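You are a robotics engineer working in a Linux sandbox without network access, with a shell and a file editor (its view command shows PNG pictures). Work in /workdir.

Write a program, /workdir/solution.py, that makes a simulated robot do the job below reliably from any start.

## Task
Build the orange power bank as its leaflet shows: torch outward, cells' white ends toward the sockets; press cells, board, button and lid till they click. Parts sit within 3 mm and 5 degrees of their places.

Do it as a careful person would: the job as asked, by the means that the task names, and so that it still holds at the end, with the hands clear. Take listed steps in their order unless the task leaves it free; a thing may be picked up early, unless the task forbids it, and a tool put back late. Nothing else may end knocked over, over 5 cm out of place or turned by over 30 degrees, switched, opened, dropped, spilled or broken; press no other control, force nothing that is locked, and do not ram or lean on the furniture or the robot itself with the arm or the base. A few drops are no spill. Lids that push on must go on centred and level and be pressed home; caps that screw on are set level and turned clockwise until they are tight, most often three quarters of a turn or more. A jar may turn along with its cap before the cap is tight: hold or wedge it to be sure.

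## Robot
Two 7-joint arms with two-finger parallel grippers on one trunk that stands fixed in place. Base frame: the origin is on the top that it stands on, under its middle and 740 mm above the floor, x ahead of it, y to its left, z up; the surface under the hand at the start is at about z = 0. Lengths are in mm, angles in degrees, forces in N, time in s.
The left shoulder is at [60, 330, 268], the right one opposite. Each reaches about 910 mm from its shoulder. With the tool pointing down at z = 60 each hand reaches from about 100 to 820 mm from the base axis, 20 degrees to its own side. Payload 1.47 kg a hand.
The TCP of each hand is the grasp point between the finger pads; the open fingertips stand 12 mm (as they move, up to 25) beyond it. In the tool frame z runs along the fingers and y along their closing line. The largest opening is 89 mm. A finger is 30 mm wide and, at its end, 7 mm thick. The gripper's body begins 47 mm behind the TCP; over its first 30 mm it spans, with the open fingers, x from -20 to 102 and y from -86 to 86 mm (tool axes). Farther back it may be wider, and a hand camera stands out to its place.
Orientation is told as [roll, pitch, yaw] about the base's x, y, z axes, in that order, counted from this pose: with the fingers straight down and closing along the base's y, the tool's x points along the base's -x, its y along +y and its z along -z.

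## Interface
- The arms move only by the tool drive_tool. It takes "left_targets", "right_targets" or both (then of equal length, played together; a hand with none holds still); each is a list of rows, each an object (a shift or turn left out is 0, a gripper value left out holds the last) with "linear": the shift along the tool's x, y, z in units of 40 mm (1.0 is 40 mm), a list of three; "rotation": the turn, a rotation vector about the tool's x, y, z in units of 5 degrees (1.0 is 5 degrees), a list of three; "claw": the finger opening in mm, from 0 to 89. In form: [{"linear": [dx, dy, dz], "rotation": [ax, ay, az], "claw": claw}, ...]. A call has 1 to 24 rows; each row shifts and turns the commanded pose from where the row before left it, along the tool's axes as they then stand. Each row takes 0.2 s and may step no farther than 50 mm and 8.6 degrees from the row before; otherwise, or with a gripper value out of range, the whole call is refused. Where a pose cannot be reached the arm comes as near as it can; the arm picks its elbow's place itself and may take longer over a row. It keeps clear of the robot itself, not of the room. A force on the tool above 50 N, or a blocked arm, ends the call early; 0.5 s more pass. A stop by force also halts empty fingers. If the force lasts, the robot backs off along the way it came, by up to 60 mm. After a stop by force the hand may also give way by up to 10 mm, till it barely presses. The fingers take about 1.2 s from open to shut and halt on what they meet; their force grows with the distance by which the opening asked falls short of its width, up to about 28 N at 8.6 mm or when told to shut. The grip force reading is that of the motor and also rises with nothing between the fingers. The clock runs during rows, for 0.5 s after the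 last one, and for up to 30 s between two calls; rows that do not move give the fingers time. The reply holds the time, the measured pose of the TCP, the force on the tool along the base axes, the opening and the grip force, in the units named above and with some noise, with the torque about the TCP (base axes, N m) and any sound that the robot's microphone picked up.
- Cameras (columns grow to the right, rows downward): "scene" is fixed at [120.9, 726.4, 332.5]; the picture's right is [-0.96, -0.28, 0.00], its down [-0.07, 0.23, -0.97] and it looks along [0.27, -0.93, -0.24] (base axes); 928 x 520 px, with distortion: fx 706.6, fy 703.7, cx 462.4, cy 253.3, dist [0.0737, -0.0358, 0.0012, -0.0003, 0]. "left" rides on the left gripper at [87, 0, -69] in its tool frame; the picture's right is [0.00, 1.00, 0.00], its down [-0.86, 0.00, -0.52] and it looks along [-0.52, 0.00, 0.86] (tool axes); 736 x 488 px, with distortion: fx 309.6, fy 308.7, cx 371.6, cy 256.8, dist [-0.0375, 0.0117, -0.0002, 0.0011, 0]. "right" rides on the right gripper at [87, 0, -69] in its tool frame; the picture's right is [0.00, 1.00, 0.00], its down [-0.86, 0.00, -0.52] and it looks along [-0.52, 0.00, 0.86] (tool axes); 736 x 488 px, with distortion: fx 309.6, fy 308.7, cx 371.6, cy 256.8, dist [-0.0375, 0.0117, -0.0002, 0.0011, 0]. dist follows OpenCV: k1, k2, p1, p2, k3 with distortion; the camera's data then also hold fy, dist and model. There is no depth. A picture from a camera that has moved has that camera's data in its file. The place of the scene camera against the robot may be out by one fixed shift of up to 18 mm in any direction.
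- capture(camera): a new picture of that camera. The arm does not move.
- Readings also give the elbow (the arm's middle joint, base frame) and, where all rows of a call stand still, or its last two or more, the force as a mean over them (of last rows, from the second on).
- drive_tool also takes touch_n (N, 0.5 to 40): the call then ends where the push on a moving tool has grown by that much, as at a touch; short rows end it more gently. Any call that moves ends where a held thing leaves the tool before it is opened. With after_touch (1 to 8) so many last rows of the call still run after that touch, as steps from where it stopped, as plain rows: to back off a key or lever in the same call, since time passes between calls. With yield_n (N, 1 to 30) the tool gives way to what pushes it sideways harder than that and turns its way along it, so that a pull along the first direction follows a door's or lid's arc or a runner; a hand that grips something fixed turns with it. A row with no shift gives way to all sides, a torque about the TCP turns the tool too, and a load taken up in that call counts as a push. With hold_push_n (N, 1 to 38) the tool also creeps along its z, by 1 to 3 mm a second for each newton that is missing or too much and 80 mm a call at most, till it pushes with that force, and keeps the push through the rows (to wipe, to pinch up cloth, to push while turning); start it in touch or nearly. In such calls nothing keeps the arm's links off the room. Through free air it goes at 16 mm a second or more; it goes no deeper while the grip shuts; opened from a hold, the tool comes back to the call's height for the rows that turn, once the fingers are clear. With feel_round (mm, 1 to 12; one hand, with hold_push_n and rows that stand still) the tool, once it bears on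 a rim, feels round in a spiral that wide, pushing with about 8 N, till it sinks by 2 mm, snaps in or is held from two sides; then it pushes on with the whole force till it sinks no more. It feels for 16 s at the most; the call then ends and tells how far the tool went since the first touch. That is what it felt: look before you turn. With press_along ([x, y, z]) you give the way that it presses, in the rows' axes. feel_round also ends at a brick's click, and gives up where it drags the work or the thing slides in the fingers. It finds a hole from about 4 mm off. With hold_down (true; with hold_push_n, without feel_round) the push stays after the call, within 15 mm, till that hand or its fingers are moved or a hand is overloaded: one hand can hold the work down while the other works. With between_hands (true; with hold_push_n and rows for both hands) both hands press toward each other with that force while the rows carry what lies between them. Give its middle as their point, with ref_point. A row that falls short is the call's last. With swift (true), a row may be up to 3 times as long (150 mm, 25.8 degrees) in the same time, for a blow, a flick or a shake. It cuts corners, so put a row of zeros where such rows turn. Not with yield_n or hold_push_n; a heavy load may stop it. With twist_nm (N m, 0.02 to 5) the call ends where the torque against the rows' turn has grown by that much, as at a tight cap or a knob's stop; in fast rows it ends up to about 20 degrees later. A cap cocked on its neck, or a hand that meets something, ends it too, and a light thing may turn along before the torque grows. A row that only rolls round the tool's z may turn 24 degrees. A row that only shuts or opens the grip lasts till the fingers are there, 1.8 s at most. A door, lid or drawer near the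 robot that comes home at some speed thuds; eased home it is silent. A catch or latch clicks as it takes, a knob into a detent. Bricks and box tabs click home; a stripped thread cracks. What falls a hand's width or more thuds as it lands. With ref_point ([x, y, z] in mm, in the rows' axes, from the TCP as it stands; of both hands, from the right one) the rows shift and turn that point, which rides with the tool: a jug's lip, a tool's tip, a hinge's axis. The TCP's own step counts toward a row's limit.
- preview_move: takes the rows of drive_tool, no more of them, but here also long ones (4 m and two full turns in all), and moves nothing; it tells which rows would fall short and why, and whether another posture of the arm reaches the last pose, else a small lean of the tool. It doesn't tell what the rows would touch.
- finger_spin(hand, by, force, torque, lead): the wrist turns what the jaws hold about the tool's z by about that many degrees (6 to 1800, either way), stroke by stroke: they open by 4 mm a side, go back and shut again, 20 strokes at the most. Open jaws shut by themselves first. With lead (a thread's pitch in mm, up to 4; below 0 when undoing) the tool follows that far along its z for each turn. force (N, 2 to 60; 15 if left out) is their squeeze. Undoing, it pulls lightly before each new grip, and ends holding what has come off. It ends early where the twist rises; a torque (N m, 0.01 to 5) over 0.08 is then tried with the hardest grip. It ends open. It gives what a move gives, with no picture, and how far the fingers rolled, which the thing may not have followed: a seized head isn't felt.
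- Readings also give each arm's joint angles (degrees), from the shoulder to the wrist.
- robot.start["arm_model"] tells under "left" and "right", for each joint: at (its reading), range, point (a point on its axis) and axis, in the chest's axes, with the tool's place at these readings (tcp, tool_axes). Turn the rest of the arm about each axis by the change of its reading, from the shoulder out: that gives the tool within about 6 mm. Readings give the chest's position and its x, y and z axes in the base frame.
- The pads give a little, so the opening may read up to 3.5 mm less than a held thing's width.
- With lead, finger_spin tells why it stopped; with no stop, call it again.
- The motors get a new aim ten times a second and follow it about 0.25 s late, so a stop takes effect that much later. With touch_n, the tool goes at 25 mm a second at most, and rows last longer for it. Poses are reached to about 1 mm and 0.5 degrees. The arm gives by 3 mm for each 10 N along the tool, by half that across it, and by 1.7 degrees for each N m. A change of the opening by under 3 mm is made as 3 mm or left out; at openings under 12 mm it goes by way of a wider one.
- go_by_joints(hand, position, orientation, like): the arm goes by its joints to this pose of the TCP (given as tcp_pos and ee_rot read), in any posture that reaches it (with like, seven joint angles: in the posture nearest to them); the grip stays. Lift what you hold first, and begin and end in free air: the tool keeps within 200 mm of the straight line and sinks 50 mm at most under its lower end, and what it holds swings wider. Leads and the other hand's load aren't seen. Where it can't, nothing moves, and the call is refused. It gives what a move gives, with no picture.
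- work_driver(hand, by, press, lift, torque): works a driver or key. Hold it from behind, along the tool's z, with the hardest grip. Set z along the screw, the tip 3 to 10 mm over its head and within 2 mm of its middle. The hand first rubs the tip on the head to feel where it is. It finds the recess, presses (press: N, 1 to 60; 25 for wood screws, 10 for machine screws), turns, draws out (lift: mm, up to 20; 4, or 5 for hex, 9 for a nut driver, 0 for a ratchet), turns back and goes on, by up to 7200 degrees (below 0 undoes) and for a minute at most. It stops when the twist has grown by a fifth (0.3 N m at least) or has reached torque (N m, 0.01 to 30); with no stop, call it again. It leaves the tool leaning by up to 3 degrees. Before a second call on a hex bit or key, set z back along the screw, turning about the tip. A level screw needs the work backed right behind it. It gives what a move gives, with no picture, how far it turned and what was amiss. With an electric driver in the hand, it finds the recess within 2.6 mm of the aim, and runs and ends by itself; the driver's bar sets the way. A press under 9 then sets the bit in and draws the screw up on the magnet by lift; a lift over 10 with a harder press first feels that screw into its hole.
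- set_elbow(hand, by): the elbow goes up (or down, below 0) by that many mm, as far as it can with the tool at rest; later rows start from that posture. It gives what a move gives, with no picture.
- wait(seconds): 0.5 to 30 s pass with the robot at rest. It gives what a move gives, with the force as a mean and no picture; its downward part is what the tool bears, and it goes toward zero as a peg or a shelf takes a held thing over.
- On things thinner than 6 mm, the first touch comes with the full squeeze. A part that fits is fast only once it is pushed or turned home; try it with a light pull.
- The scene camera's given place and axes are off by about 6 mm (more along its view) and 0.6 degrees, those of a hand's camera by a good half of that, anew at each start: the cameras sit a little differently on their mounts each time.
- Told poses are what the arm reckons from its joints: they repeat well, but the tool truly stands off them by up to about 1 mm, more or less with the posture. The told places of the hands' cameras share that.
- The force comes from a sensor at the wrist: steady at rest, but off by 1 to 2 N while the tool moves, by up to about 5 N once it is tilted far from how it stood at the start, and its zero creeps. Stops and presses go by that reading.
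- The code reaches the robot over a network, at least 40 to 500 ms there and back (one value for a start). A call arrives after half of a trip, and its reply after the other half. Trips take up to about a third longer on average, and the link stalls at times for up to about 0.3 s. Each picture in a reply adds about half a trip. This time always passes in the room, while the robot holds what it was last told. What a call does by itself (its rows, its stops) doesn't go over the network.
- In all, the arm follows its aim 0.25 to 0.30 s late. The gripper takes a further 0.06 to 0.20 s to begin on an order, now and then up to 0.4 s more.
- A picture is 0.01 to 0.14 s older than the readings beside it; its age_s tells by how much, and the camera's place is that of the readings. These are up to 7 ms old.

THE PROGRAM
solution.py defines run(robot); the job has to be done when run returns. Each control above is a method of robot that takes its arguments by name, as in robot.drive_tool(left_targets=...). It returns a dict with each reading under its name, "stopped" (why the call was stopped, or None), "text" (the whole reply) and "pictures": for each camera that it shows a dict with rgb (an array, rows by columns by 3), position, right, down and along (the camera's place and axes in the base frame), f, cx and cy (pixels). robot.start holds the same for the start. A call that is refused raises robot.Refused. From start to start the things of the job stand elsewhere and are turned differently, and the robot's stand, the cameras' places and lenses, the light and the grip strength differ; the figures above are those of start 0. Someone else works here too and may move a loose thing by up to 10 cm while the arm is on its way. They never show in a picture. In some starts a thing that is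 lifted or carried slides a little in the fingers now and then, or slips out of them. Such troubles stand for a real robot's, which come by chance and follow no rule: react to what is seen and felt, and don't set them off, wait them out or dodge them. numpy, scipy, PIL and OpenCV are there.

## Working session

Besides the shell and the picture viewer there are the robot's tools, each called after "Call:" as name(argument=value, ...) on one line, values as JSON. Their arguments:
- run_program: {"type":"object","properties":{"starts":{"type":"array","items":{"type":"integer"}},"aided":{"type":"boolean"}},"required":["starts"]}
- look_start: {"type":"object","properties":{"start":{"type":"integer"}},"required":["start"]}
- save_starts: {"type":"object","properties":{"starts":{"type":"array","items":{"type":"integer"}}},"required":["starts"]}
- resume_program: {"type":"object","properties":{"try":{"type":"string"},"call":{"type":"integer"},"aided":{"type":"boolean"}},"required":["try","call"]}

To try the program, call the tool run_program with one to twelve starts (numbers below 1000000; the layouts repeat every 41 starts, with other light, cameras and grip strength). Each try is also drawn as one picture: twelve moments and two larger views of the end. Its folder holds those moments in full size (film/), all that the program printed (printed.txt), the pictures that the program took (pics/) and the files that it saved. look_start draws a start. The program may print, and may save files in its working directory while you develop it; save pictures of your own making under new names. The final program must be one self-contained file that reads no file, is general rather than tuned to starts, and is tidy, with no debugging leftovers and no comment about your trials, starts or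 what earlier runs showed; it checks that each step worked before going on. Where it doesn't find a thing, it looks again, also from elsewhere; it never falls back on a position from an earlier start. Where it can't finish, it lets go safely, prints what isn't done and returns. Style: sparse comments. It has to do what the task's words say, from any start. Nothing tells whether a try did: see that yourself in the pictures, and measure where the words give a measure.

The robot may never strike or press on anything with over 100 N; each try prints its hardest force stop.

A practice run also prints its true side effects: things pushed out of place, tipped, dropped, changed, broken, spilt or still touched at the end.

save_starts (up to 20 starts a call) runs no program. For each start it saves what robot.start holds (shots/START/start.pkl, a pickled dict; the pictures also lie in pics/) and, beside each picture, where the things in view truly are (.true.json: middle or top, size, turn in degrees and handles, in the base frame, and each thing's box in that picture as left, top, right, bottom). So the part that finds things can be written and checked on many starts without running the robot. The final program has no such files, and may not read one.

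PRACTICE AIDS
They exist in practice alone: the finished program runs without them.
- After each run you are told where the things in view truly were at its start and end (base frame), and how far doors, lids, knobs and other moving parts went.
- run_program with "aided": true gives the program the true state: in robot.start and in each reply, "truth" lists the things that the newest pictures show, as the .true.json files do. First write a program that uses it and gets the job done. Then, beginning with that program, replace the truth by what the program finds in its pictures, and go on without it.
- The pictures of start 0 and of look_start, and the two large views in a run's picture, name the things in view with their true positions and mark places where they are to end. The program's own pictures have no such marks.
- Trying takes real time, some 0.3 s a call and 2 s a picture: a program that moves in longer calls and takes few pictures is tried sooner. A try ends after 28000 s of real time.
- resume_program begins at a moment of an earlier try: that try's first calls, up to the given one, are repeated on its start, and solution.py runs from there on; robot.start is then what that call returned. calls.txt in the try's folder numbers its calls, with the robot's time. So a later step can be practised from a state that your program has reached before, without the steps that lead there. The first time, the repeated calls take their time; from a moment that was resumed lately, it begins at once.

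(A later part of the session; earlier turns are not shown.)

```bash
cd /workdir && wc -l src/*.py && cat src/f_job.py
```

```text
   390 src/a_kin.py
   142 src/b_arms.py
   286 src/c_see.py
   251 src/d_parts.py
   309 src/e_find.py
   859 src/f_job.py
    11 src/g_run.py
  2248 total


# ---------------------------------------------------------------- the job

HOVER = 42.0
ROCKING = 4.0
SURVEYS = [(340, [(290, 320), (290, 120), (320, 520)]), (270, [(200, 480), (370, 400), (200, 250), (370, 170)])]
SQUEEZE = {"pad": 4.5}
SIDE_VIEWS = [(-55, 42), (-25, 45), (10, 45), (-55, 0), (35, 0)]
LID_VIEWS = [(-10, 80), (-45, 76), (25, 76), (-10, 68), (-70, 68), (50, 68)]
Reach = collections.namedtuple("Reach", "cost pose posture opening lift")
NO_REACH = Reach(np.inf, None, None, None, None)
Plan = collections.namedtuple("Plan", "cost hand thing grasp pick put")


def finger_room(tool, opening, things, heights=(0, 5, 10, 16)):
    """The least gap that the fingers keep to the table and to these things as they come down to a pose."""
    fingers = finger_shape(round(opening))
    points = apply(tool @ FINGER_SEAT, np.vstack([fingers.points[::2], fingers.hull[-32:]]))
    gap = points[:, 2].min()
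    balls = BALLS[BALLS[:, 0] == 7]
    points = np.vstack([points + h * UP for h in heights] + [apply(tool, balls[:, 1:4])])
    radii = np.r_[np.zeros(len(points) - len(balls)), balls[:, 4] + 2]
    for thing in things:
        if norm(thing.pose[:2, 3] - tool[:2, 3]) < 240:
            gap = min(gap, (thing.shape.distance(apply(inv(thing.pose), points)) - radii).min())
    return gap


def least_lift(kind, tool, opening, things):
    """How far over its place a part has to be let go so that the fingers can open."""
    lifts = np.arange(0, {"cell": 13.5, "pad": 6}.get(kind, 2.5), 0.5)
    return next((h for h in lifts if finger_room(raised(tool, h), opening, things, (0, 3)) > 0.3), np.inf)


def rear_of(thing, pose):
    return apply(pose, thing.shape.corners)[:, 0].min()


def level(pose):
    return flat(*pose[:3, 3], yaw_of(pose))


class Builder(Arms):
    def __init__(self, robot):
        super().__init__(robot)
        self.mount = {}
        self.hand = "left"
        self.shell = None
        self.todo = list(STEPS)
        self.loose, self.fitted, self.rests = [], [], {}
        self.lost, self.misread, self.barred = {}, [], []
        self.stale, self.settled = True, False
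        self.clicks_before, self.fumbles, self.pad_alarms = 0, 0, 0

    def built(self):
        return [Thing(thing.kind, self.shell.pose @ thing.pose) for thing in self.fitted]

    def around(self, but=None):
        things = self.loose + list(self.rests.values()) + FIXTURES + [self.shell]
        return [thing for thing in things + (self.built() if but is not self.shell else []) if thing is not but]

    def clicked(self):
        return self.clicks > self.clicks_before

    def held(self, shot):
        return [Thing(self.load.thing.kind, shot.tool @ self.load.offset)] if self.load else []

    # ------------------------------------------------------------ looking

    def look(self, hand):
        self.read(self.robot.wait(seconds=0.5))
        picture = self.robot.capture(camera=hand)["pictures"][hand]
        shot = Shot(picture, self.pose(hand)[:3, 3], self.width(hand), self.mount.get(hand, NOMINAL_MOUNT))
        shot.blinds = [(finger_shape(round(shot.opening)), shot.tool @ FINGER_SEAT, 1.0)]
        return shot

    def find_room(self):
        """Places the room by the work mat, as the hands see it from where they stand or from higher up."""
        for _ in range(3):
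            with contextlib.suppress(Missing):
                return Room(np.array(mat_corner([self.look(hand) for hand in HANDS])) - [6, 0])
            for hand in HANDS:
                self.line(hand, raised(self.aim[hand], 30))
        raise Trouble("the work mat is not to be seen")

    def calibrate(self, hand):
        """Finds how the camera sits on the hand from where it sees the fingers."""
        views = []
        for opening in (89, 50, 15):
            self.claw(hand, opening)
            shot = self.look(hand)
            shot.camera, shot.blinds = NOMINAL_MOUNT, []
            views.append((shot, finger_shape(shot.opening)))
        seat, _ = fit(views, FINGER_SEAT, [4, 3, 4, 0.4, 0.4, 0.4])
        seat, share = fit(views, seat, [1, 1, 1, 0.3, 0.3, 0.3], False)
        self.note("calibrated", hand, share, untwist(inv(FINGER_SEAT) @ seat))
        if share < 0.6:
            raise Trouble("the %s camera does not see its fingers" % hand)
        self.mount[hand] = FINGER_SEAT @ inv(seat) @ NOMINAL_MOUNT

    def view_from(self, x, y, height, hands=HANDS):
        """Pictures (one, or none if it is out of reach) from over this point of the table."""
        options = []
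        for hand in [self.load.hand] if self.load else hands:
            for yaw, lean in itertools.product((0, 180, 90, -90), (28, 16)):
                tool = down(0, 0, 0, yaw) @ frame(rot=turn_about(1, lean))
                camera = tool @ NOMINAL_MOUNT
                tool[:3, 3] = np.array([x, y, 0]) + camera[:3, 2] * height / camera[2, 2] - camera[:3, 3]
                cost, chain = choose_posture(self.room, hand, [tool], PARKED[other(hand)], self.bulk(hand), self.joints(hand), 4.0)
                if chain:
                    options.append((cost + 30 * (hand != self.hand) + 30 * (yaw % 180 != 0) - lean, hand, chain[0]))
        for _, hand, posture in sorted(options, key=lambda option: option[0])[:3]:
            try:
                self.go(hand, posture)
            except Barred:
                continue
            if not self.load:
                self.claw(hand, 0)
            shot = self.look(hand)
            return [shot.among(FIXTURES + self.held(shot), 2.0)]
        return []

    def wanted(self):
        """The parts still to be fitted that are not in a hand."""
        return collections.Counter(kind for kind, _ in self.todo) - collections.Counter([self.load.thing.part] if self.load else [])

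    def lacking(self):
        return self.wanted() - collections.Counter(thing.part for thing in self.loose)

    def survey(self):
        """Looks the table over for the shell and for the parts that are still to be fitted."""
        self.rise(self.hand)
        shots = []
        for part, side in itertools.product(set(self.lost) & set(self.wanted()), SIDES):
            shots += self.view_from(self.lost[part][0, 3], self.lost[part][1, 3] + 60 * side, 220)
        for height, spots in SURVEYS:
            for x, y in spots:
                shots += self.view_from(x, self.room.mat_right + y, height)
            for _ in range(2):
                gap = Chart(shots, self.room).gap()
                shots += [] if gap is None else self.view_from(min(gap[0], self.room.front - 110), gap[1], height)
            if self.shell is None:
                self.room = Room(np.array(mat_corner(shots)) - [5, 0])
            shell = find_shell(Chart(shots, self.room), self.shell, self.fitted)
            if shell and not np.any([shot.shows(apply(shell.pose, shell.shape.corners[:8])) for shot in shots], 0).all():
                shots += self.view_from(*shell.pose[:2, 3], height)
                shell = find_shell(Chart(shots, self.room), self.shell, self.fitted)
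            self.shell = shell or self.shell
            if self.shell:
                self.take_stock(Chart(shots, self.room), thorough=height == SURVEYS[-1][0])
            self.note("stock", len(shots), int(bool(shell)), dict(self.lacking()))
            if shell and not self.lacking():
                break
        if self.shell is None:
            raise Missing("the shell is not to be seen")
        self.stale = False

    def take_stock(self, chart, thorough):
        """Brings the poses of the loose parts and of the rests up to date."""
        wanted = self.wanted() - collections.Counter({part: 2 for part in self.lost if part not in ("cell", "lid")})
        self.loose = find_as_laid_out(chart, self.shell, wanted, self.rests)
        for thing in self.loose:
            thing.stray = thing.part in self.lost
        for rest in self.rests.values() if self.lost else ():
            rest.pose = chart.follow(rest)
        for part in list(self.lacking().elements()):
            seats = [self.shell.pose @ seat for kind, seat in self.todo if kind == part]
            slots = []
            if part == "pad":
                slots = [seat @ flat(x, y) for seat in seats for x, y in ((0, 0), (0, -12), (0, 12), (-8, 0), (8, 0))]
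                slots += [rest.pose @ pad.pose for rest in self.rests.values() if rest.kind == "pad rest" for pad in RESTING_PADS]
            elif part in RACK:
                slots = seats + [rest.pose @ RACK[part] for rest in self.rests.values() if rest.kind == "plate rest"]
            if thorough or part in self.lost:
                self.loose += chart.hunt(part, self.lost.get(part, self.shell.pose), self.around(), self.misread, slots,
                                         0.14 if thorough else 0.25)

    def side_looks(self, hand, shifts, count):
        """Pictures from beside the place where the hand hovers, one from each side at most."""
        home, posture, shots = self.aim[hand], self.joints(hand), {}
        ahead = unit(np.cross(home[:3, 1], -UP))
        for (along, across), side in itertools.product(shifts, SIDES):
            if len(shots) < count and side not in shots:
                if self.glide(hand, frame(along * ahead + side * across * np.cross(-UP, ahead)) @ home):
                    shots[side] = self.look(hand)
                self.travel(hand, posture)
        return list(shots.values())

    def sight(self, hand, thing):
        """Measures a loose part from the hovering hand."""
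        shots = self.side_looks(hand, SIDE_VIEWS, 1 + (thing.part in SLOTS or thing.stray)) + [self.look(hand)]
        shots = [shot.among(self.around(thing) + (self.built() if thing is self.shell else [])) for shot in shots]
        sigma = thing.play(3, 2 if thing.kind == "cell" or thing.stray else 1.5, 3)
        views = [(shot, thing.shape) for shot in shots]
        pose, share = fit(views, thing.pose, sigma)
        self.note("sight", thing.kind, thing.pose, pose, share)
        rivals = []
        if thing.kind == "torch plate":
            self.note("lens", "", lens_glow(shots, pose), lens_glow(shots, pose @ HALF_TURN))
            rivals = [(pose @ HALF_TURN, lens_glow(shots, pose @ HALF_TURN) - lens_glow(shots, pose) - 0.08)]
        elif thing.kind == "lying button":
            misfits = [sum(outline_misfit(shot, ROUND_TOPPED, T) for shot in shots) for T in (pose, pose @ HALF_TURN)]
            thing.sure -= misfits[0] - misfits[1]
            rivals = [(pose @ HALF_TURN, -thing.sure)]
            thing.sure = abs(thing.sure) + 0.1
            self.note("ends", thing.kind, misfits[0], misfits[1])
        elif thing.part not in ("shell", "pad", "button") and thing.kind not in SLOTS:
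            pattern = Pattern([Thing(thing.kind, np.eye(4))])
            merit = share + pattern.match(shots, pose) + 0.1 * (thing.kind not in FALLEN)
            fits = [fit(views, pose @ turn, sigma) for turn in [HALF_TURN] + MISTAKES.get(thing.kind, [])]
            rivals = [(turned, rival + pattern.match(shots, turned) - merit) for turned, rival in fits if rival > 0.5]
            self.note("way", thing.kind, merit, [round(lead, 2) for _, lead in rivals])
        for turned, lead in rivals:
            if lead > 0:
                thing.pose = turned if thing.stray else level(turned)
                raise Barred("the %s lies the other way round" % thing.part)
        if share < (0.65 if thing.part == "button" else 0.5):
            raise Missing("the %s is not where it was" % thing.part)
        pose = level(pose) if thing.kind in SLOTS or (thing.kind in FALLEN and tilt_of(pose) < 3.5) else pose
        thing.pose = thing.grounded(pose) if thing.stray else pose

    def sight_shell(self, shots, doubt, cover=()):
        """Measures the shell together with the parts that are fast in it, since its own ends are often hidden."""
        built = self.built()
        views = [(shot.among(built + self.held(shot) + list(cover), 1.0), self.shell.shape) for shot in shots]
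        for thing, placed in zip(self.fitted, built):
            if len(built) > 3 and thing.kind not in ("cell", "pad"):
                others = [t for t in built if t is not placed] + [self.shell, *cover]
                shape = Shape([solid.moved(thing.pose) for solid in thing.shape.solids], 3.0)
                views += [(shot.among(others + self.held(shot), 0.4), shape) for shot in shots]
        pose, share = (fit_lengthwise if doubt > 2 else fit)(views, self.shell.pose, [doubt, doubt, 0.8, 0.1, 0.1, doubt / 2])
        self.note("shell", "", self.shell.pose, pose, share)
        if share < 0.6:
            raise Missing("the shell is not where it was")
        self.shell.pose = level(pose)

    def sight_load(self, shot):
        """Measures how the part sits between the fingers."""
        load = self.load
        guess = shot.tool @ load.offset
        closing = np.abs(load.offset[1, :3])
        for doubt in (1.5, 4):
            pose, share = fit([(shot, load.thing.shape)], guess, doubt * np.r_[1.02 - closing, 0.03 + 1.4 * closing])
            self.note("load", load.thing.kind, guess, pose, share)
            if share > 0.65:
                if norm(apply(pose, load.thing.shape.corners) - apply(guess, load.thing.shape.corners)).max() > MANNERS[load.thing.kind].slide:
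                    load.offset = inv(shot.tool) @ pose
                    self.note("slid", load.thing.kind)
                return
        if share < 0.35 and load.thing.kind not in SLOTS:
            raise Stuck("the %s sits badly in the fingers" % load.thing.kind)

    # ------------------------------------------------------------ planning

    def is_barred(self, hand, tool):
        return any(h == hand and norm(untwist(inv(T) @ tool)) < 6 for h, T in self.barred)

    def posture(self, hand, tool, opening, near):
        if self.is_barred(hand, tool):
            return np.inf, None
        cost, chain = choose_posture(self.room, hand, [raised(tool, HOVER), tool], PARKED[other(hand)], finger_balls(opening), near, 4.0)
        return cost, chain and chain[0]

    def reach_part(self, hand, thing, grasp):
        best, things = NO_REACH, self.around(thing)
        for twin, price in twins_of(thing.kind):
            pose = thing.pose @ twin
            tool = pose @ grasp.pose
            gap, opening = max((min(finger_room(tool, w, things), 3) + w / 100, w)
                               for w in (max(grasp.width + slack, 14) for slack in ((7,) if grasp.probe else (12, 6))))
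            gap = min(gap, finger_room(tool, grasp.width, things, (0,)) + 1) if thing.stray else gap
            if price < best.cost and gap > 1.2 - 0.3 * grasp.probe:
                cost, posture = self.posture(hand, tool, opening, self.joints(hand))
                cost += price + 8 * max(0, 3 - gap) + 80 * max(0, 1.2 - gap) + 120 * grasp.probe * max(0, abs(tool[2, 1]) - 0.05)
< truncated lines 285-598 >
...[thing for thing in self.loose if thing.part == kind]
            in_the_way = [thing for thing in things if beneath(self.shell, apply(thing.pose, thing.shape.points[::5]), 0).any()]
            things = in_the_way or things
            if not things:
                raise Missing("no %s is to be seen" % kind)
            first = things[0]
            slotted = first.kind in SLOTS and any(beneath(t, first.pose[None, :3, 3], 0)[0] for t in (self.shell, *self.rests.values()))
            if first.kind in SLOTS and first.stray and not slotted and self.shove(first):
                raise Missing("the %s had to be laid over to show which way is up" % kind)
            if first.stray and self.fumbles > 2 and not slotted and self.shove(first):
                self.fumbles = 0
                raise Missing("the %s had to be pushed clear" % kind)
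            if first.kind in FALLEN:
                moved = self.relay(things, stand=not first.stray) or self.relay(things, stand=first.stray)
            elif (kind == "lid" and in_the_way or kind == "pad" and tilt_of(first.pose) > 6) and self.relay(things):
                moved = True
            else:
                plan = self.plan(things, self.seats(kind, seat))
                self.note("plan", kind, plan)
                if plan.hand:
                    return self.take(plan)
                moved = self.relay(things) if self.is_handy(self.shell.pose) else self.shift_shell()
            if not moved:
                if not slotted and self.shove(first):
                    raise Missing("the %s had to be pushed clear" % kind)
                if not self.make_room(first):
                    break
        self.barred.clear()
        raise Missing("the %s cannot be brought to its place" % kind)

    def in_slot(self, seat):
        """Whether the held plate has sunk into its slot and not beside it. Feeling for the slot may have dragged the shell."""
        self.sight_shell([self.look(self.load.hand)], 3)
        off = inv(self.shell.pose @ seat) @ self.pose(self.load.hand) @ self.load.offset
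        self.note("slot", self.load.thing.kind, round(off[0, 3], 1), round(off[1, 3], 1))
        return abs(off[0, 3]) < 2.4

    def check_pads(self, shots):
        """The pads lie loose, so one that has been shifted has to be laid again before the lid goes on."""
        built, count = self.built(), len(self.todo)
        for thing, pad in zip(self.fitted[-2:], built[-2:]):
            others = [t for t in built if t is not pad] + [self.shell]
            views = [(shot.among(others + self.held(shot)), pad.shape) for shot in shots]
            pose, share = fit_lengthwise(views, pad.pose, [2, 2, 0.7, 1, 1, 1.5])
            self.note("pads", "pad", pad.pose, pose, share)
            if share < 0.5 or norm((pose - pad.pose)[:2, 3]) > 3:
                self.fitted.remove(thing)
                self.todo.insert(0, ("pad", thing.pose))
                self.lost["pad"] = pose
        if len(self.todo) > count:
            self.pad_alarms += 1
            raise Stuck("a pad has left its place")

    def insert(self, kind, seat):
        load, manner = self.load, MANNERS[kind]
        if load.thing.kind != kind or not load.grasp.direct:
            raise Stuck("the %s was on its way to the table" % load.thing.part)
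        hand = load.hand
        put = self.reach_place(hand, self.seats(kind, seat), load.thing, inv(load.offset), load.grasp.width, self.joints(hand))
        if put.posture is None:
            raise Stuck("the %s cannot be put in as it is held" % kind)
        seat = inv(self.shell.pose) @ put.pose
        self.hover(hand, put.posture, raised(put.pose @ inv(load.offset), put.lift))
        for i, nudge in enumerate(manner.nudges):
            if i % 3 == 0 or kind == "lid":
                self.line(hand, raised(self.shell.pose @ seat @ inv(load.offset), HOVER), 8)
                shots = self.side_looks(hand, LID_VIEWS, 2) if kind == "lid" else []
                shot = self.look(hand)
                self.sight_load(shot)
                self.sight_shell(shots + [shot], 2.5)
                if kind == "lid" and self.pad_alarms < 4:
                    self.check_pads(shots + [shot])
            if kind != "lid":
                self.line(hand, raised(self.shell.pose @ seat @ inv(load.offset), 24 if kind == "cell" else 17), 8)
                self.sight_shell([self.look(hand)], 2.5 if i else 1)
            goal = self.shell.pose @ seat @ flat(*nudge) @ inv(load.offset)
            lift = min(least_lift(kind, goal, put.opening, self.around()), put.lift + 4) if kind == "cell" else put.lift
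            entry = max(lift, manner.entry) + 2.5
            height = self.hook_on(goal, SIDES[i % 2]) if kind == "lid" else self.lower(goal, entry, lift or -1.5 * (kind != "pad"))
            if kind in SLOTS:
                if -1.7 < height < manner.proud and self.in_slot(seat):
                    self.line(hand, raised(self.aim[hand], 1))
                    return self.release(put.opening)
            elif self.clicked() or height < max(manner.proud, lift + 1.2) or (kind == "cell" and i > 4 and height < entry):
                return self.release(put.opening)
            self.line(hand, raised(self.aim[hand], max(entry - height, 0) + 3), 4)
        raise Stuck("the %s does not go into its place" % kind)

    def check(self, kind, seat):
        """Looks whether the part sits in its place."""
        hand = self.hand
        self.claw(hand, 30 if kind in SLOTS else 60)
        shot = self.look(hand)
        if kind != "lid":
            self.sight_shell([shot], 2.5, [Thing(kind, self.shell.pose @ seat)])
        views = [(shot.among([self.shell] + self.built()), SHAPES[kind])]
        place, turns = self.shell.pose @ seat, {"cell": (0.02, 1, 1.5), "button": (0.02, 0.02, 0.02)}.get(kind, (1, 1, 1.5))
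        pose, share = (fit_lengthwise if kind == "pad" else fit)(views, place, np.r_[2, 2, 0.7, turns])
        self.note("check", kind, place, pose, share)
        self.note("paint", kind, Pattern([Thing(kind, np.eye(4))]).match([views[0][0]], pose))
        if share < (0.7 if kind == "pad" else 0.45):
            self.lost[kind] = place
            raise Missing("the %s is not in its place" % kind)
        askew = norm((pose - place)[:2, 3]) > MANNERS[kind].leeway or abs(wrap(yaw_of(pose) - yaw_of(place))) > 3.5
        if askew and not (kind in PRESS_SPOTS and self.clicked()):
            self.loose.append(Thing(kind, level(pose), kind not in SLOTS))
            raise Barred("the %s lies askew" % kind)

    def unhook(self, seat, tool):
        """Wipes the fingertips in over both ends of a cell's bay, so that an end that lies on a rib drops in."""
        for side in SIDES:
            start, end = (frame(self.shell.pose[:3, :3] @ (side * x, 0, 4)) @ tool for x in (53, 39))
            self.line(self.hand, raised(tool, 16))
            if self.open_line(self.hand, start):
                self.line(self.hand, raised(start, 12))
                if not self.line(self.hand, start, 2, touch_n=3):
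                    self.line(self.hand, end, 1.5, touch_n=6)
                self.line(self.hand, raised(self.aim[self.hand], 12), 4)
        self.line(self.hand, raised(tool, HOVER))
        self.check("cell", seat)

    def point_at(self, spot, grasps):
        """Brings a shut hand over a spot, held in the easiest of these ways, and returns the tool's pose on the spot."""
        options = [(*self.posture(hand, spot @ grasp.pose, 0, self.joints(hand)), hand, grasp) for hand in HANDS for grasp in grasps]
        for _, posture, hand, grasp in sorted((o for o in options if o[1] is not None), key=lambda o: o[0] + o[3].price):
            with contextlib.suppress(Barred):
                self.make_ready(hand, 0)
                self.hover(hand, posture, spot @ grasp.pose)
                return spot @ grasp.pose
        return None

    def poise(self, kind, seat, point):
        """Readies a shut hand for pressing on a point of a seated part and returns the tool's pose there."""
        spot = self.shell.pose @ seat @ frame(point)
        for tool in (spot @ grasp.pose for grasp in POINTING):
            if norm(untwist(inv(self.aim[self.hand]) @ tool)[3:]) < 30 and self.open_line(self.hand, raised(tool, 20), tool, raised(tool, HOVER)):
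                self.claw(self.hand, 0)
                return tool
        tool, before = self.point_at(spot, POINTING), self.shell.pose
        if tool is None:
            raise Trouble("no hand reaches the spot to be pressed")
        if kind != "lid":
            self.sight_shell([self.look(self.hand)], 2.5, [Thing(kind, before @ seat)])
        return self.shell.pose @ inv(before) @ tool

    def press(self, kind, seat):
        """Presses a part with the shut fingers till it clicks."""
        for spot in PRESS_SPOTS.get(kind, ()):
            if self.clicked():
                return
            goal = self.poise(kind, seat, spot)
            hand = self.hand
            self.line(hand, raised(goal, 20))
            if not self.line(hand, raised(goal, 10), 4, touch_n=3):
                self.line(hand, raised(goal, -3), 1.2, touch_n=3)
            self.note("touch", kind, goal, self.pose(hand), self.force(hand))
            height = self.pose(hand)[2, 3] - goal[2, 3]
            if kind == "cell" and spot[0] == 0 and height > 2.5:
                self.unhook(seat, goal)
                continue
            if kind != "cell" and height > 4.5:
                self.line(hand, raised(goal, HOVER), 8)
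                break
            for _ in range(16):
                force = self.force(hand)
                if self.clicked() or force[2] > 45 or self.pose(hand)[2, 3] < goal[2, 3] - 4.5:
                    break
                aside = ((goal - self.pose(hand))[:3, 3] + 0.15 * force) * [1, 1, 0]
                self.line(hand, frame(0.5 * aside - min(2.5, (49 - force[2]) / 3.5) * UP) @ self.aim[hand], 1.3, rest=1)
            self.note("pressed", kind, goal, self.pose(hand), (self.force(hand), self.clicked()))
            self.line(hand, raised(goal, 6), 4)
            self.line(hand, raised(goal, HOVER))
        if kind in PRESS_SPOTS and not self.clicked():
            upturned = kind == "button" and kind in self.lost
            self.loose.append(Thing("upturned button" if upturned else kind, self.shell.pose @ seat, True))
            raise Barred("the %s does not click" % kind)

    def rock(self):
        """Tips the closed bank a little onto either end, so that a plate that leans in its slot falls upright."""
        plan = self.plan([self.shell], [(self.shell.pose, 0)])
        if not plan.hand:
            raise Missing("no hand reaches round the closed bank")
        hand, opening = plan.hand, plan.pick.opening
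        self.make_ready(hand, opening)
        self.hover(hand, plan.pick.posture, self.shell.pose @ plan.grasp.pose)
        self.claw(hand, opening)
        self.sight_shell([self.look(hand)], 2.5)
        offset = self.grip(hand, self.shell, plan.grasp, opening)
        self.load, home = Load(hand, self.shell, plan.grasp, offset, self.width(hand)), self.aim[hand]
        for end in SIDES:
            edge = self.shell.pose @ flat(94 * end, 0)
            self.line(hand, edge @ frame(rot=turn_about(1, ROCKING * end)) @ inv(edge) @ home, 0.6, rest=2)
            self.line(hand, home, 0.6, rest=2)
        self.release(opening)
        self.settled = True

    def fallen_home(self):
        """Whether a part that is due lies in a seat already; that step is then brought forward."""
        for (i, (kind, seat)), thing in itertools.product(enumerate(self.todo), self.loose):
            off = inv(self.shell.pose @ seat) @ thing.pose
            askew = abs(wrap(yaw_of(off), {"pad": 180, "button": 1}.get(kind, 360)))
            if (kind == thing.kind == self.todo[0][0] and (kind != "lid" or self.clicked()) and askew < 4 + 4 * self.clicked()
                    and norm(off[:2, 3]) < MANNERS[kind].leeway + 3 * self.clicked() and off[2, 3] < MANNERS[kind].proud):
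                self.todo.insert(0, self.todo.pop(i))
                self.loose.remove(thing)
                return True
        return False

    def advance(self, trouble):
        """Fits the next part, after making up for the last trouble."""
        if isinstance(trouble, Stuck):
            self.put_back()
        surveyed = self.stale
        if surveyed:
            self.survey()
        if not self.todo:
            return self.rock()
        at_home = (surveyed or self.clicked()) and not self.load and self.fallen_home()
        if not (self.fitted or self.load or at_home):
            handy = self.is_handy(self.shell.pose)
            if not handy or rear_of(self.shell, self.shell.pose) < 70:
                self.shift_shell(needed=not handy)
        if not (self.load or at_home) and self.todo[0][0] == "cell" and self.wanted()["cell"] % 2 == 0:
            self.order_lanes()
        kind, seat = self.todo[0]
        if at_home:
            tool = self.poise(kind, seat, (0, 0, 10))
            self.line(self.hand, raised(tool, HOVER))
        else:
            if not self.load:
                self.fetch(kind, seat)
            self.clicks_before = self.clicks
            self.insert(kind, seat)
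        self.check(kind, seat)
        self.press(kind, seat)
        self.fitted.append(Thing(*self.todo.pop(0)))
        self.clicks_before = self.clicks

    def build(self):
        self.room = self.room or self.find_room()
        trouble, setbacks = None, collections.Counter()
        while not self.settled:
            try:
                self.advance(trouble)
                trouble = None
            except (Barred, Missing, Slipped, Stuck, np.linalg.LinAlgError, self.robot.Refused) as error:
                trouble = error
                self.note("again", trouble)
                self.stale |= not isinstance(error, Barred)
                setbacks[len(self.todo)] += 1 if isinstance(error, Barred) else 2
                if setbacks[len(self.todo)] > 36:
                    raise
                if isinstance(error, Slipped):
                    self.lost[error.part] = error.pose
                    self.read(self.robot.wait(seconds=1.5))

    def let_down(self):
        hand = self.load.hand
        self.line(hand, raised(self.aim[hand], -self.aim[hand][2, 3]), 3, touch_n=4)
        self.release(min(self.width(hand) + 10, 89))

    def withdraw(self):
        """Sets down what a hand still holds and takes the hand away."""
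        for way in (self.put_back, self.let_down):
            with contextlib.suppress(Trouble, self.robot.Refused):
                if self.load:
                    way()
        with contextlib.suppress(Trouble, self.robot.Refused):
            if self.room:
                self.rise(self.hand)
                self.travel(self.hand, PARKED[self.hand])
```

```bash
cd /workdir && cat dev/drop.py && cat src/g_run.py && cat final.sh mk.sh
```

```text
"""Kinematic test: a part has fallen somewhere on a real layout."""
import sys
ARGS=sys.argv[1:]
exec(open('/workdir/dev/n29.py').read())
def real(i):
    if i>=len(LAY): return lay29()
    c,L=LAY[sorted(LAY)[i]]; return Room(c),[Thing(k,p) for k,p in L if k not in('mast','arm base')]
def trial(seed,verbose=False):
    r=np.random.default_rng(seed); li=int(r.integers(0,len(LAY)+3)); room,T=real(li); B=Sim(room,T); B.verbose=verbose; t0=time.process_time()
    if B.lacking(): return
    if not B.is_handy(B.shell.pose) or rear_of(B.shell,B.shell.pose)<70: B.shift_shell(needed=not B.is_handy(B.shell.pose))
    B.events=[]
    k=int(r.choice([0,1,2,3,4,5,6,7,7,8,8,9,10,11]))
    for kind,seat in STEPS[:k]:
        B.loose.remove([t for t in B.loose if t.kind==kind][0]); B.fitted.append(Thing(*B.todo.pop(0)))
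    part=STEPS[k][0]; old=[t for t in B.loose if t.kind==part][0]; B.loose.remove(old)
    kinds=[f for f in FALLEN if FALLEN[f].part==part]+[part]*(part not in SLOTS); kind=kinds[r.integers(len(kinds))]
    seat=B.shell.pose@STEPS[k][1]
    for _ in range(3000):
        u=np.clip(r.uniform(-.2,1.3),0,1); p=(1-u)*old.pose[:2,3]+u*seat[:2,3]+r.normal(0,45 if part in('cell','button') else 25,2)
        th=Thing(kind,flat(*p,RESTING.get(kind,0),r.uniform(0,360)),True); P=apply(th.pose,th.shape.points)
        if P[:,0].max()<room.front+12 and P[:,0].min()>20 and P[:,1].min()>room.wall+5 and all(o.shape.distance(apply(inv(o.pose),P)).min()>0.3 for o in B.around()): break
    else: return
    near=sorted((round(float(o.shape.distance(apply(inv(o.pose),P)).min())),o.kind) for o in B.around())[:2]
    B.loose.append(th); B.lost[part]=th.pose; p0=th.pose; B.stale=False; B.order_lanes=lambda:None
    sh=B.shove
    def fake(thing):
        done=sh(thing)
        if done: thing.pose=B.lost[thing.part]; B.events.append('shove')
        return done
    B.shove=fake; adv=B.advance
    def advance(tr):
        if len(B.fitted)>k: B.settled=True
        elif time.process_time()-t0>100: raise Trouble('slow')
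        else: adv(tr)
    B.advance=advance
    try: B.build(); res='ok'
    except Trouble as e: res='FAIL %s'%e
    except Exception: res='CRASH '+traceback.format_exc()[-600:]
    ev=collections.Counter(e for e in B.events if 'TOUR' not in e)
    print(seed,res,'| lay',li,'front %d'%room.front,kind,p0[:2,3].round(),round(yaw_of(p0)),near,'cpu %d |'%(time.process_time()-t0),', '.join(k+(' x%d'%n if n>1 else '') for k,n in ev.items()),flush=True)
    return B
if ARGS:
    for seed in eval(ARGS[0]): trial(seed,len(ARGS)>1)


def run(robot):
    builder = Builder(robot)
    try:
        builder.build()
        print("The power bank is built.")
    except (Trouble, np.linalg.LinAlgError, robot.Refused) as error:
        left = ["fit the " + kind for kind, _ in builder.todo] + ["settle the plates"]
        print("Not finished: %s. Still to do: %s." % (error, ", ".join(left)))
    builder.withdraw()
cat src/a_kin.py src/b_arms.py src/c_see.py src/d_parts.py src/e_find.py src/f_job.py src/g_run.py | grep -v '^ *self\.note(' > solution.py
python3 -m py_compile solution.py
cat src/a_kin.py src/b_arms.py src/c_see.py src/d_parts.py src/e_find.py src/f_job.py dev/dev.py $2 > solution.py
printf 'def run(robot):\n    %s\n' "$1" >> solution.py
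python3 -m py_compile solution.py
```

```bash
cd /workdir && sed -n 283,602p src/f_job.py
```

```text
        for pose, price in places:
            tool = pose @ hold
            lift = least_lift(thing.kind, tool, opening, things)
            price += 3 * lift + 14 * max(0, lift - 6.5)
            if price < best.cost:
                cost, posture = self.posture(hand, raised(tool, lift), opening, near)
                if cost + price < best.cost:
                    best = Reach(cost + price, pose, posture, opening, lift)
        return best

    def seats(self, kind, seat):
        return [(self.shell.pose @ seat @ twin, price) for twin, price in twins_of(kind)[:1 if kind == "button" else None]]

    def plan(self, things, places, direct=True):
        best = Plan(np.inf, *[None] * 5)
        for grasp in sorted(grasps_of(things[0].kind), key=lambda g: g.price) if places else ():
            for hand, thing in itertools.product(HANDS, things):
                apart = self.shell.shape.distance(apply(inv(self.shell.pose) @ thing.pose, thing.shape.corners)).min()
                price = grasp.price + 15 * (hand != self.hand) + np.clip(apart, 0, 30)
                if price < best.cost and (grasp.direct or not direct):
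                    pick = self.reach_part(hand, thing, grasp)
                    if price + pick.cost < best.cost:
                        put = self.reach_place(hand, places, thing, grasp.pose, grasp.width, pick.posture)
                        if price + pick.cost + put.cost < best.cost:
                            best = Plan(price + pick.cost + put.cost, hand, thing, grasp, pick, put)
        return best

    def is_free(self, thing, pose, gap):
        outline = apply(pose, thing.shape.points[::3])
        nearest_first = sorted(self.around(thing), key=lambda t: norm((t.pose - pose)[:2, 3]))
        return (outline[:, 0].max() < self.room.front and outline[:, 1].min() > self.room.mat_right
                and all(t.shape.distance(apply(inv(t.pose), outline)).min() > gap for t in nearest_first))

    def free_spots(self, thing):
        """Places on the table where a part would lie apart from all else: roomy ones first, and of those the nearest to the shell."""
        given = []
        for gap, edge in ((24, 90), (14, 40)):
            grid = level_grid(0, (110 + edge, self.room.front - edge), self.room.mat_right + np.array([10 + edge, 640 - edge]), 15).reshape(-1, 3)
            for spot in grid[np.argsort(norm(grid - self.shell.pose[:3, 3]))]:
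                poses = [flat(*spot[:2], RESTING.get(thing.kind, 0), yaw_of(self.shell.pose) + a) for a in (0, 180, 90, 270)]
                poses = [T for T in poses if all(norm(spot - known) > 40 for known in given) and self.is_free(thing, T, gap)]
                if poses:
                    given.append(spot)
                    yield poses

    def is_handy(self, pose, limit=100):
        """Whether every seat can be reached with an upright hand if the shell stands like this."""
        for kind, seat in sorted(self.todo, key=lambda step: -abs(step[1][0, 3])):
            tools = [(hand, pose @ seat @ twin @ grasp.pose, grasp.width + 5) for hand in HANDS for grasp in grasps_of(kind)
                     for twin, _ in twins_of(kind)[:2 if kind == "pad" else 1] if grasp.direct and grasp.price == 0]
            if not any(self.posture(hand, tool, opening, None)[0] < limit for hand, tool, opening in tools):
                return False
        return True

    def is_easy(self, thing):
        return any(self.reach_part(hand, thing, grasp).cost < 90 for grasp in grasps_of(thing.kind) if grasp.direct for hand in HANDS)

    def order_lanes(self):
        """Leaves that lane of a bay for last over which the hand can lean more easily."""
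        def effort(step):
            pose = self.shell.pose @ step[1] @ frame(rot=turn_about(0, -LEAN * np.sign(step[1][1, 3])))
            return min(self.posture(hand, pose @ grasp.pose, 23, None)[0] for hand in HANDS for grasp in grasps_of("cell") if grasp.direct)

        self.todo[:2] = sorted(self.todo[:2], key=effort, reverse=True)

    # ------------------------------------------------------------ handling

    def go(self, hand, posture):
        if np.abs(self.joints(other(hand)) - PARKED[other(hand)]).max() > 6:
            self.travel(other(hand), PARKED[other(hand)])
        self.hand = hand
        self.travel(hand, posture)
        if hand not in self.mount:
            self.calibrate(hand)

    def make_ready(self, hand, opening):
        if hand not in self.mount:
            self.view_from(330, self.room.mat_right + 280, 300, [hand])
        self.claw(hand, opening)

    def hover(self, hand, posture, tool):
        try:
            self.go(hand, posture)
            if not self.open_line(hand, tool):
                raise Barred("the %s hand cannot come down there" % hand)
        except Barred:
            self.barred.append((hand, tool))
            raise

    def take(self, plan):
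        hand, thing, grasp = plan.hand, plan.thing, plan.grasp
        thing.pose = plan.pick.pose
        self.make_ready(hand, plan.pick.opening)
        self.hover(hand, plan.pick.posture, thing.pose @ grasp.pose)
        self.claw(hand, plan.pick.opening)
        seen, self.clicks_before = False, self.clicks
        try:
            self.sight(hand, thing)
            seen = True
            offset = self.grip(hand, thing, grasp, plan.pick.opening)
        except Missing:
            self.lost[thing.part] = thing.pose
            self.misread.append((thing, 0.06 if seen else 0.2))
            self.fumbles += seen
            raise
        self.fumbles = 0
        self.loose = [t for t in self.loose if t is not thing]
        self.load = Load(hand, thing, grasp, offset, self.width(hand))
        self.line(hand, raised(self.aim[hand], 18), 4)
        if self.clicked() and thing is not self.shell:
            self.line(hand, raised(self.aim[hand], -18), 3, touch_n=4)
            self.release(plan.pick.opening)
            self.loose.append(thing)
            raise Barred("the %s has clicked in as it was taken" % thing.part)
        self.line(hand, raised(self.aim[hand], HOVER - 18))

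    def grip(self, hand, thing, grasp, opening):
        """Shuts the hovering hand on a part and returns the part's pose in the tool's frame."""
        goal = thing.pose @ grasp.pose
        if thing.stray and finger_room(goal, opening, self.around(thing)) < -0.25 * grasp.probe:
            raise Barred("the fingers have no room beside the %s" % thing.part)
        self.line(hand, raised(goal, 22))
        if not self.line_up(hand, raised(goal, 0.4 * grasp.probe), (3, 0.8 if thing.kind in SLOTS else 2), 5):
            self.barred.append((hand, goal))
            self.line(hand, raised(goal, HOVER))
            raise Missing("the fingers met something on their way to the %s" % thing.part)
        growth = (tip_of(opening) - tip_of(grasp.width)) * goal[2, 2]
        if grasp.probe and self.line(hand, raised(goal, -grasp.probe - growth), 0.8, rest=1, touch_n=3):
            self.note("table", thing.kind, goal, self.pose(hand), self.force(hand))
            self.line(hand, raised(self.aim[hand], growth - 0.2), rest=1)
        offset = inv(self.pose(hand)) @ thing.pose
        offset[1, 3], offset[:3, :3] = inv(grasp.pose)[1, 3], grasp.pose[:3, :3].T
        for _ in range(3):
            if not self.drive(hand, [{"claw": max(grasp.width - SQUEEZE.get(thing.kind, 9), 0)}, {}, {}]):
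                break
        self.note("shut", thing.kind, goal, self.pose(hand), (self.width(hand), self.state[hand + "_grasp_force"], self.force(hand)))
        give = 0.7 if thing.kind != "pad" else 2 if self.state[hand + "_grasp_force"] < 8 else 4.5
        if abs(self.width(hand) - grasp.width + give) > min(2, 0.5 * grasp.width):
            self.barred.append((hand, goal))
            self.claw(hand, opening)
            self.line(hand, raised(goal, HOVER))
            raise Missing("the fingers did not close on the %s" % thing.part)
        return offset

    def release(self, opening):
        hand, self.load = self.load.hand, None
        for _ in range(2):
            if not self.drive(hand, [{"claw": float(opening)}, {}, {}]):
                break
        self.line(hand, raised(self.aim[hand], 14), 4)
        self.line(hand, raised(self.aim[hand], HOVER - 14))

    def line_up(self, hand, goal, leeway, touch=4):
        """Comes down to a pose, and again if the joints' friction leaves the tool beside it. Tells whether it came freely."""
        aim = goal
        for tries_left in range(3, -1, -1):
            if self.line(hand, aim, 3, rest=1, touch_n=touch):
                return False
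            if (np.abs(self.stray(hand, goal)) < leeway).all() or not tries_left:
                return True
            aim = frame(0.7 * (goal - self.pose(hand))[:3, 3] * [1, 1, 0]) @ aim
            self.line(hand, raised(aim, 4), 4)

    def lower(self, goal, entry, stop):
        """Lowers the load till it touches, or to a height over the goal; a plate feels for its slot. Returns the height."""
        hand = self.load.hand
        if self.line_up(hand, raised(goal, entry), 0.45):
            self.line(hand, raised(self.aim[hand], stop - entry), 1.2, touch_n=4)
        if self.load.thing.kind in SLOTS and self.pose(hand)[2, 3] > goal[2, 3] + 3.5:
            self.note("feel", self.load.thing.kind, goal, self.pose(hand), 0)
            self.drive(hand, [{}, {}], hold_push_n=6, feel_round=3, press_along=(-UP @ goal[:3, :3]).tolist())
            self.aim[hand] = self.pose(hand)
        self.note("down", self.load.thing.kind, goal, self.pose(hand), stop)
        return self.pose(hand)[2, 3] - goal[2, 3]

    def hook_on(self, goal, end):
        """Lowers the lid with one end low, draws that end up to its plate and levels it, so that the other end clears too."""
        def tool(inward, height, pitch):
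            return goal @ offset @ frame((end * (93 - inward), 0, height), turn_about(1, end * pitch)) @ flat(-93 * end, 0) @ inv(offset)

        hand, offset = self.load.hand, self.load.offset
        self.line(hand, tool(-2, 22, 3.5), 8)
        if self.line_up(hand, tool(-2, 15, 3.5), (0.8, 0.4)):
            goal = self.aim[hand] @ inv(tool(-2, 15, 3.5)) @ goal
            if not (self.line(hand, tool(-2, 4.5, 3.5), 1.2, touch_n=4) or self.line(hand, tool(1.2, 4.5, 3.5), 1)):
                self.shell.pose = self.shell.pose @ flat(-1.6 * end, 0)
                if not self.line(hand, tool(2.5, 4.5, 0), 1, touch_n=6):
                    self.line(hand, tool(1.4, -1.5, 0), 1.2, touch_n=4)
        self.note("down", "lid", goal, self.pose(hand), end)
        return self.pose(hand)[2, 3] - goal[2, 3]

    def set_down(self, put):
        load = self.load
        goal = put.pose @ inv(load.offset)
        self.hover(load.hand, put.posture, raised(goal, put.lift))
        self.line(load.hand, raised(goal, 22))
        self.lower(goal, 14, put.lift or -4)
        if load.thing.kind == "shell":
            self.shell.pose = put.pose
        else:
            self.loose.append(load.thing.put_at(put.pose))
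        self.release(max(load.grasp.width + 8, 14))

    def put_back(self):
        """Sets the load down where it came from, or else on a free spot."""
        load = self.load
        self.rise(load.hand)
        for poses in itertools.islice(itertools.chain([[load.thing.pose]] * (not load.thing.stray), self.free_spots(load.thing)), 20):
            places = [(pose, 0) for pose in poses]
            put = self.reach_place(load.hand, places, load.thing, inv(load.offset), load.grasp.width, self.joints(load.hand))
            if put.posture is not None:
                with contextlib.suppress(Barred):
                    return self.set_down(put)
        for poses in self.free_spots(load.thing):
            tool = frame((poses[0] - self.aim[load.hand] @ load.offset)[:3, 3] * [1, 1, 0]) @ self.aim[load.hand]
            if self.open_line(load.hand, tool):
                self.line(load.hand, tool)
                self.lost[load.thing.part] = tool @ load.offset
                return self.let_down()
        raise Trouble("the %s cannot be set down" % load.thing.kind)

    def relay(self, things, stand=False):
        """Brings one of these parts to a spot where it is easier to take, standing it up if asked. Tells whether it could."""
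        first = things[0]
        picks = itertools.product(HANDS, things, [grasp for grasp in grasps_of(first.kind) if grasp.direct or not stand])
        if all(self.reach_part(*pick) is NO_REACH for pick in picks):
            return False
        for poses in itertools.islice(self.free_spots(first), 30):
            poses = [pose @ first.standing() for pose in poses] if stand else poses
            plan = self.plan(things, [(pose, 0) for pose in poses if self.is_easy(first.put_at(pose))], direct=stand)
            self.note("plan", "relay" + " up" * stand, plan)
            if plan.hand:
                self.take(plan)
                self.set_down(plan.put)
                return True
        return False

    def shift_shell(self, needed=True):
        """Moves the shell, as little as will do, to where all its seats can be reached; best of all out in front of the robot."""
        options = []
        for dx, dy, turn in itertools.product(range(-140, 261, 20), range(-200, 201, 20), range(-90, 91, 15)):
            pose = frame((dx, dy, 0)) @ self.shell.pose @ flat(0, 0, 0, turn)
            rear = rear_of(self.shell, pose)
            if (dx or dy or turn) and rear > (-20 if needed else 95):
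                cost = np.hypot(dx, dy) + 1.5 * abs(turn) + 2.5 * max(0, 130 - rear)
                options += [(cost + price, gap, pose) for gap, price in ((28, 0), (20, 60), (13, 220))[:2 + needed]]
        for _, gap, pose in sorted(options, key=lambda option: option[0]):
            if self.is_free(self.shell, pose, gap) and self.is_handy(pose, 45):
                plan = self.plan([self.shell], [(pose, 0)])
                self.note("plan", "shell to %d %d %d" % (*pose[:2, 3], yaw_of(pose)), plan)
                if plan.hand:
                    self.take(plan)
                    self.set_down(plan.put)
                    return True
        return False

    def cramp(self, point):
        """How near a point of the table is to the robot, the leaflet or the wall."""
        return (sum(max(0, 210 - norm(point[:2] - t.pose[:2, 3])) for t in FIXTURES) + max(0, 150 - point[0])
                + max(0, point[0] + 70 - self.room.front) + max(0, self.room.mat_right + 70 - point[1]))

    def pushes(self, thing):
        """Pairs of the shut fingers' spot behind a part and a push from there toward free room, best first."""
        corners, standing, options = apply(thing.pose, thing.shape.corners), thing.kind in SLOTS, []
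        x, y, z = middle = (corners.min(0) + corners.max(0)) / 2
        for far, turn in itertools.product((22, 38, 55), range(0, 360, 180 if standing else 45)):
            way = flat(x, y, 2 * z - 7 if standing else max(z - 1.5, 0.5), yaw_of(thing.pose) + turn)
            back, push = apply(inv(way), corners)[:, 0].min(), way[:3, 0] * far
            loss = self.cramp(middle + push) - self.cramp(middle)
            if (standing or loss < 12) and self.is_free(thing, frame(push) @ thing.pose, 10):
                cost = loss + far * (2 if standing else 0.5) + 4 * (turn % 180 > 0) + 4 * (turn % 90 > 0)
                options += [(cost, way @ flat(back - 12, 0, 0, 90), push), (cost + 25, way @ flat(back - 22, 0), push + 4 * unit(push))]
        return [option[1:] for option in sorted(options, key=lambda option: option[0])]

    def shove(self, thing):
        """Pushes a part with the shut fingers, so that a standing plate falls over. Tells whether it could."""
        def fits(tool, push):
            """Whether the fingers come down behind the part, catch it on their way and meet nothing else."""
            way = [frame(part * push + UP) @ tool for part in (0, 0.5, 1)]
            return (all(finger_room(T, 0, self.around(thing)) > 1 for T in way) and finger_room(way[0], 0, [thing]) > 1
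                    and min(finger_room(T, 0, [thing], (0,)) for T in way) < 0)

        for start, push in self.pushes(thing):
            tool = self.point_at(start, [grasp for grasp in POINTING + CORNERING if fits(start @ grasp.pose, push)])
            if tool is not None:
                hand = self.hand
                self.line(hand, raised(tool, 25))
                if self.line(hand, tool, 2, rest=1, touch_n=3):
                    self.line(hand, raised(self.aim[hand], 1))
                self.line(hand, frame(push + 3 * unit(push)) @ self.aim[hand], 2.5, touch_n=8)
                self.line(hand, frame(-5 * unit(push)) @ self.aim[hand], 3)
                self.line(hand, raised(self.aim[hand], HOVER), 8)
                self.lost[thing.part] = frame(push) @ thing.pose
                return True
        return False

    def make_room(self, thing):
        """Takes away a loose part, or the shell, that lies close beside a part. Tells whether it could."""
        def gap(neighbour):
            return neighbour.shape.distance(apply(inv(neighbour.pose) @ thing.pose, thing.shape.points[::3])).min()

        neighbours = [t for t in self.loose + [self.shell] if t.kind not in SLOTS and not beneath(t, thing.pose[None, :3, 3], 0)[0]]
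        return any(self.shift_shell() if t is self.shell else self.relay([t]) for t in sorted(neighbours, key=gap) if t is not thing and gap(t) < 22)

    def fetch(self, kind, seat):
        for _ in range(7):
            things = [thing for thing in self.loose if thing.part == kind]
            in_the_way = [thing for thing in things if beneath(self.shell, apply(thing.pose, thing.shape.points[::5]), 0).any()]
            things = in_the_way or things
            if not things:
                raise Missing("no %s is to be seen" % kind)
            first = things[0]
            slotted = first.kind in SLOTS and any(beneath(t, first.pose[None, :3, 3], 0)[0] for t in (self.shell, *self.rests.values()))
            if first.kind in SLOTS and first.stray and not slotted and self.shove(first):
                raise Missing("the %s had to be laid over to show which way is up" % kind)
            if first.stray and self.fumbles > 2 and not slotted and self.shove(first):
                self.fumbles = 0
                raise Missing("the %s had to be pushed clear" % kind)
            if first.kind in FALLEN:
                moved = self.relay(things, stand=not first.stray) or self.relay(things, stand=first.stray)
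```

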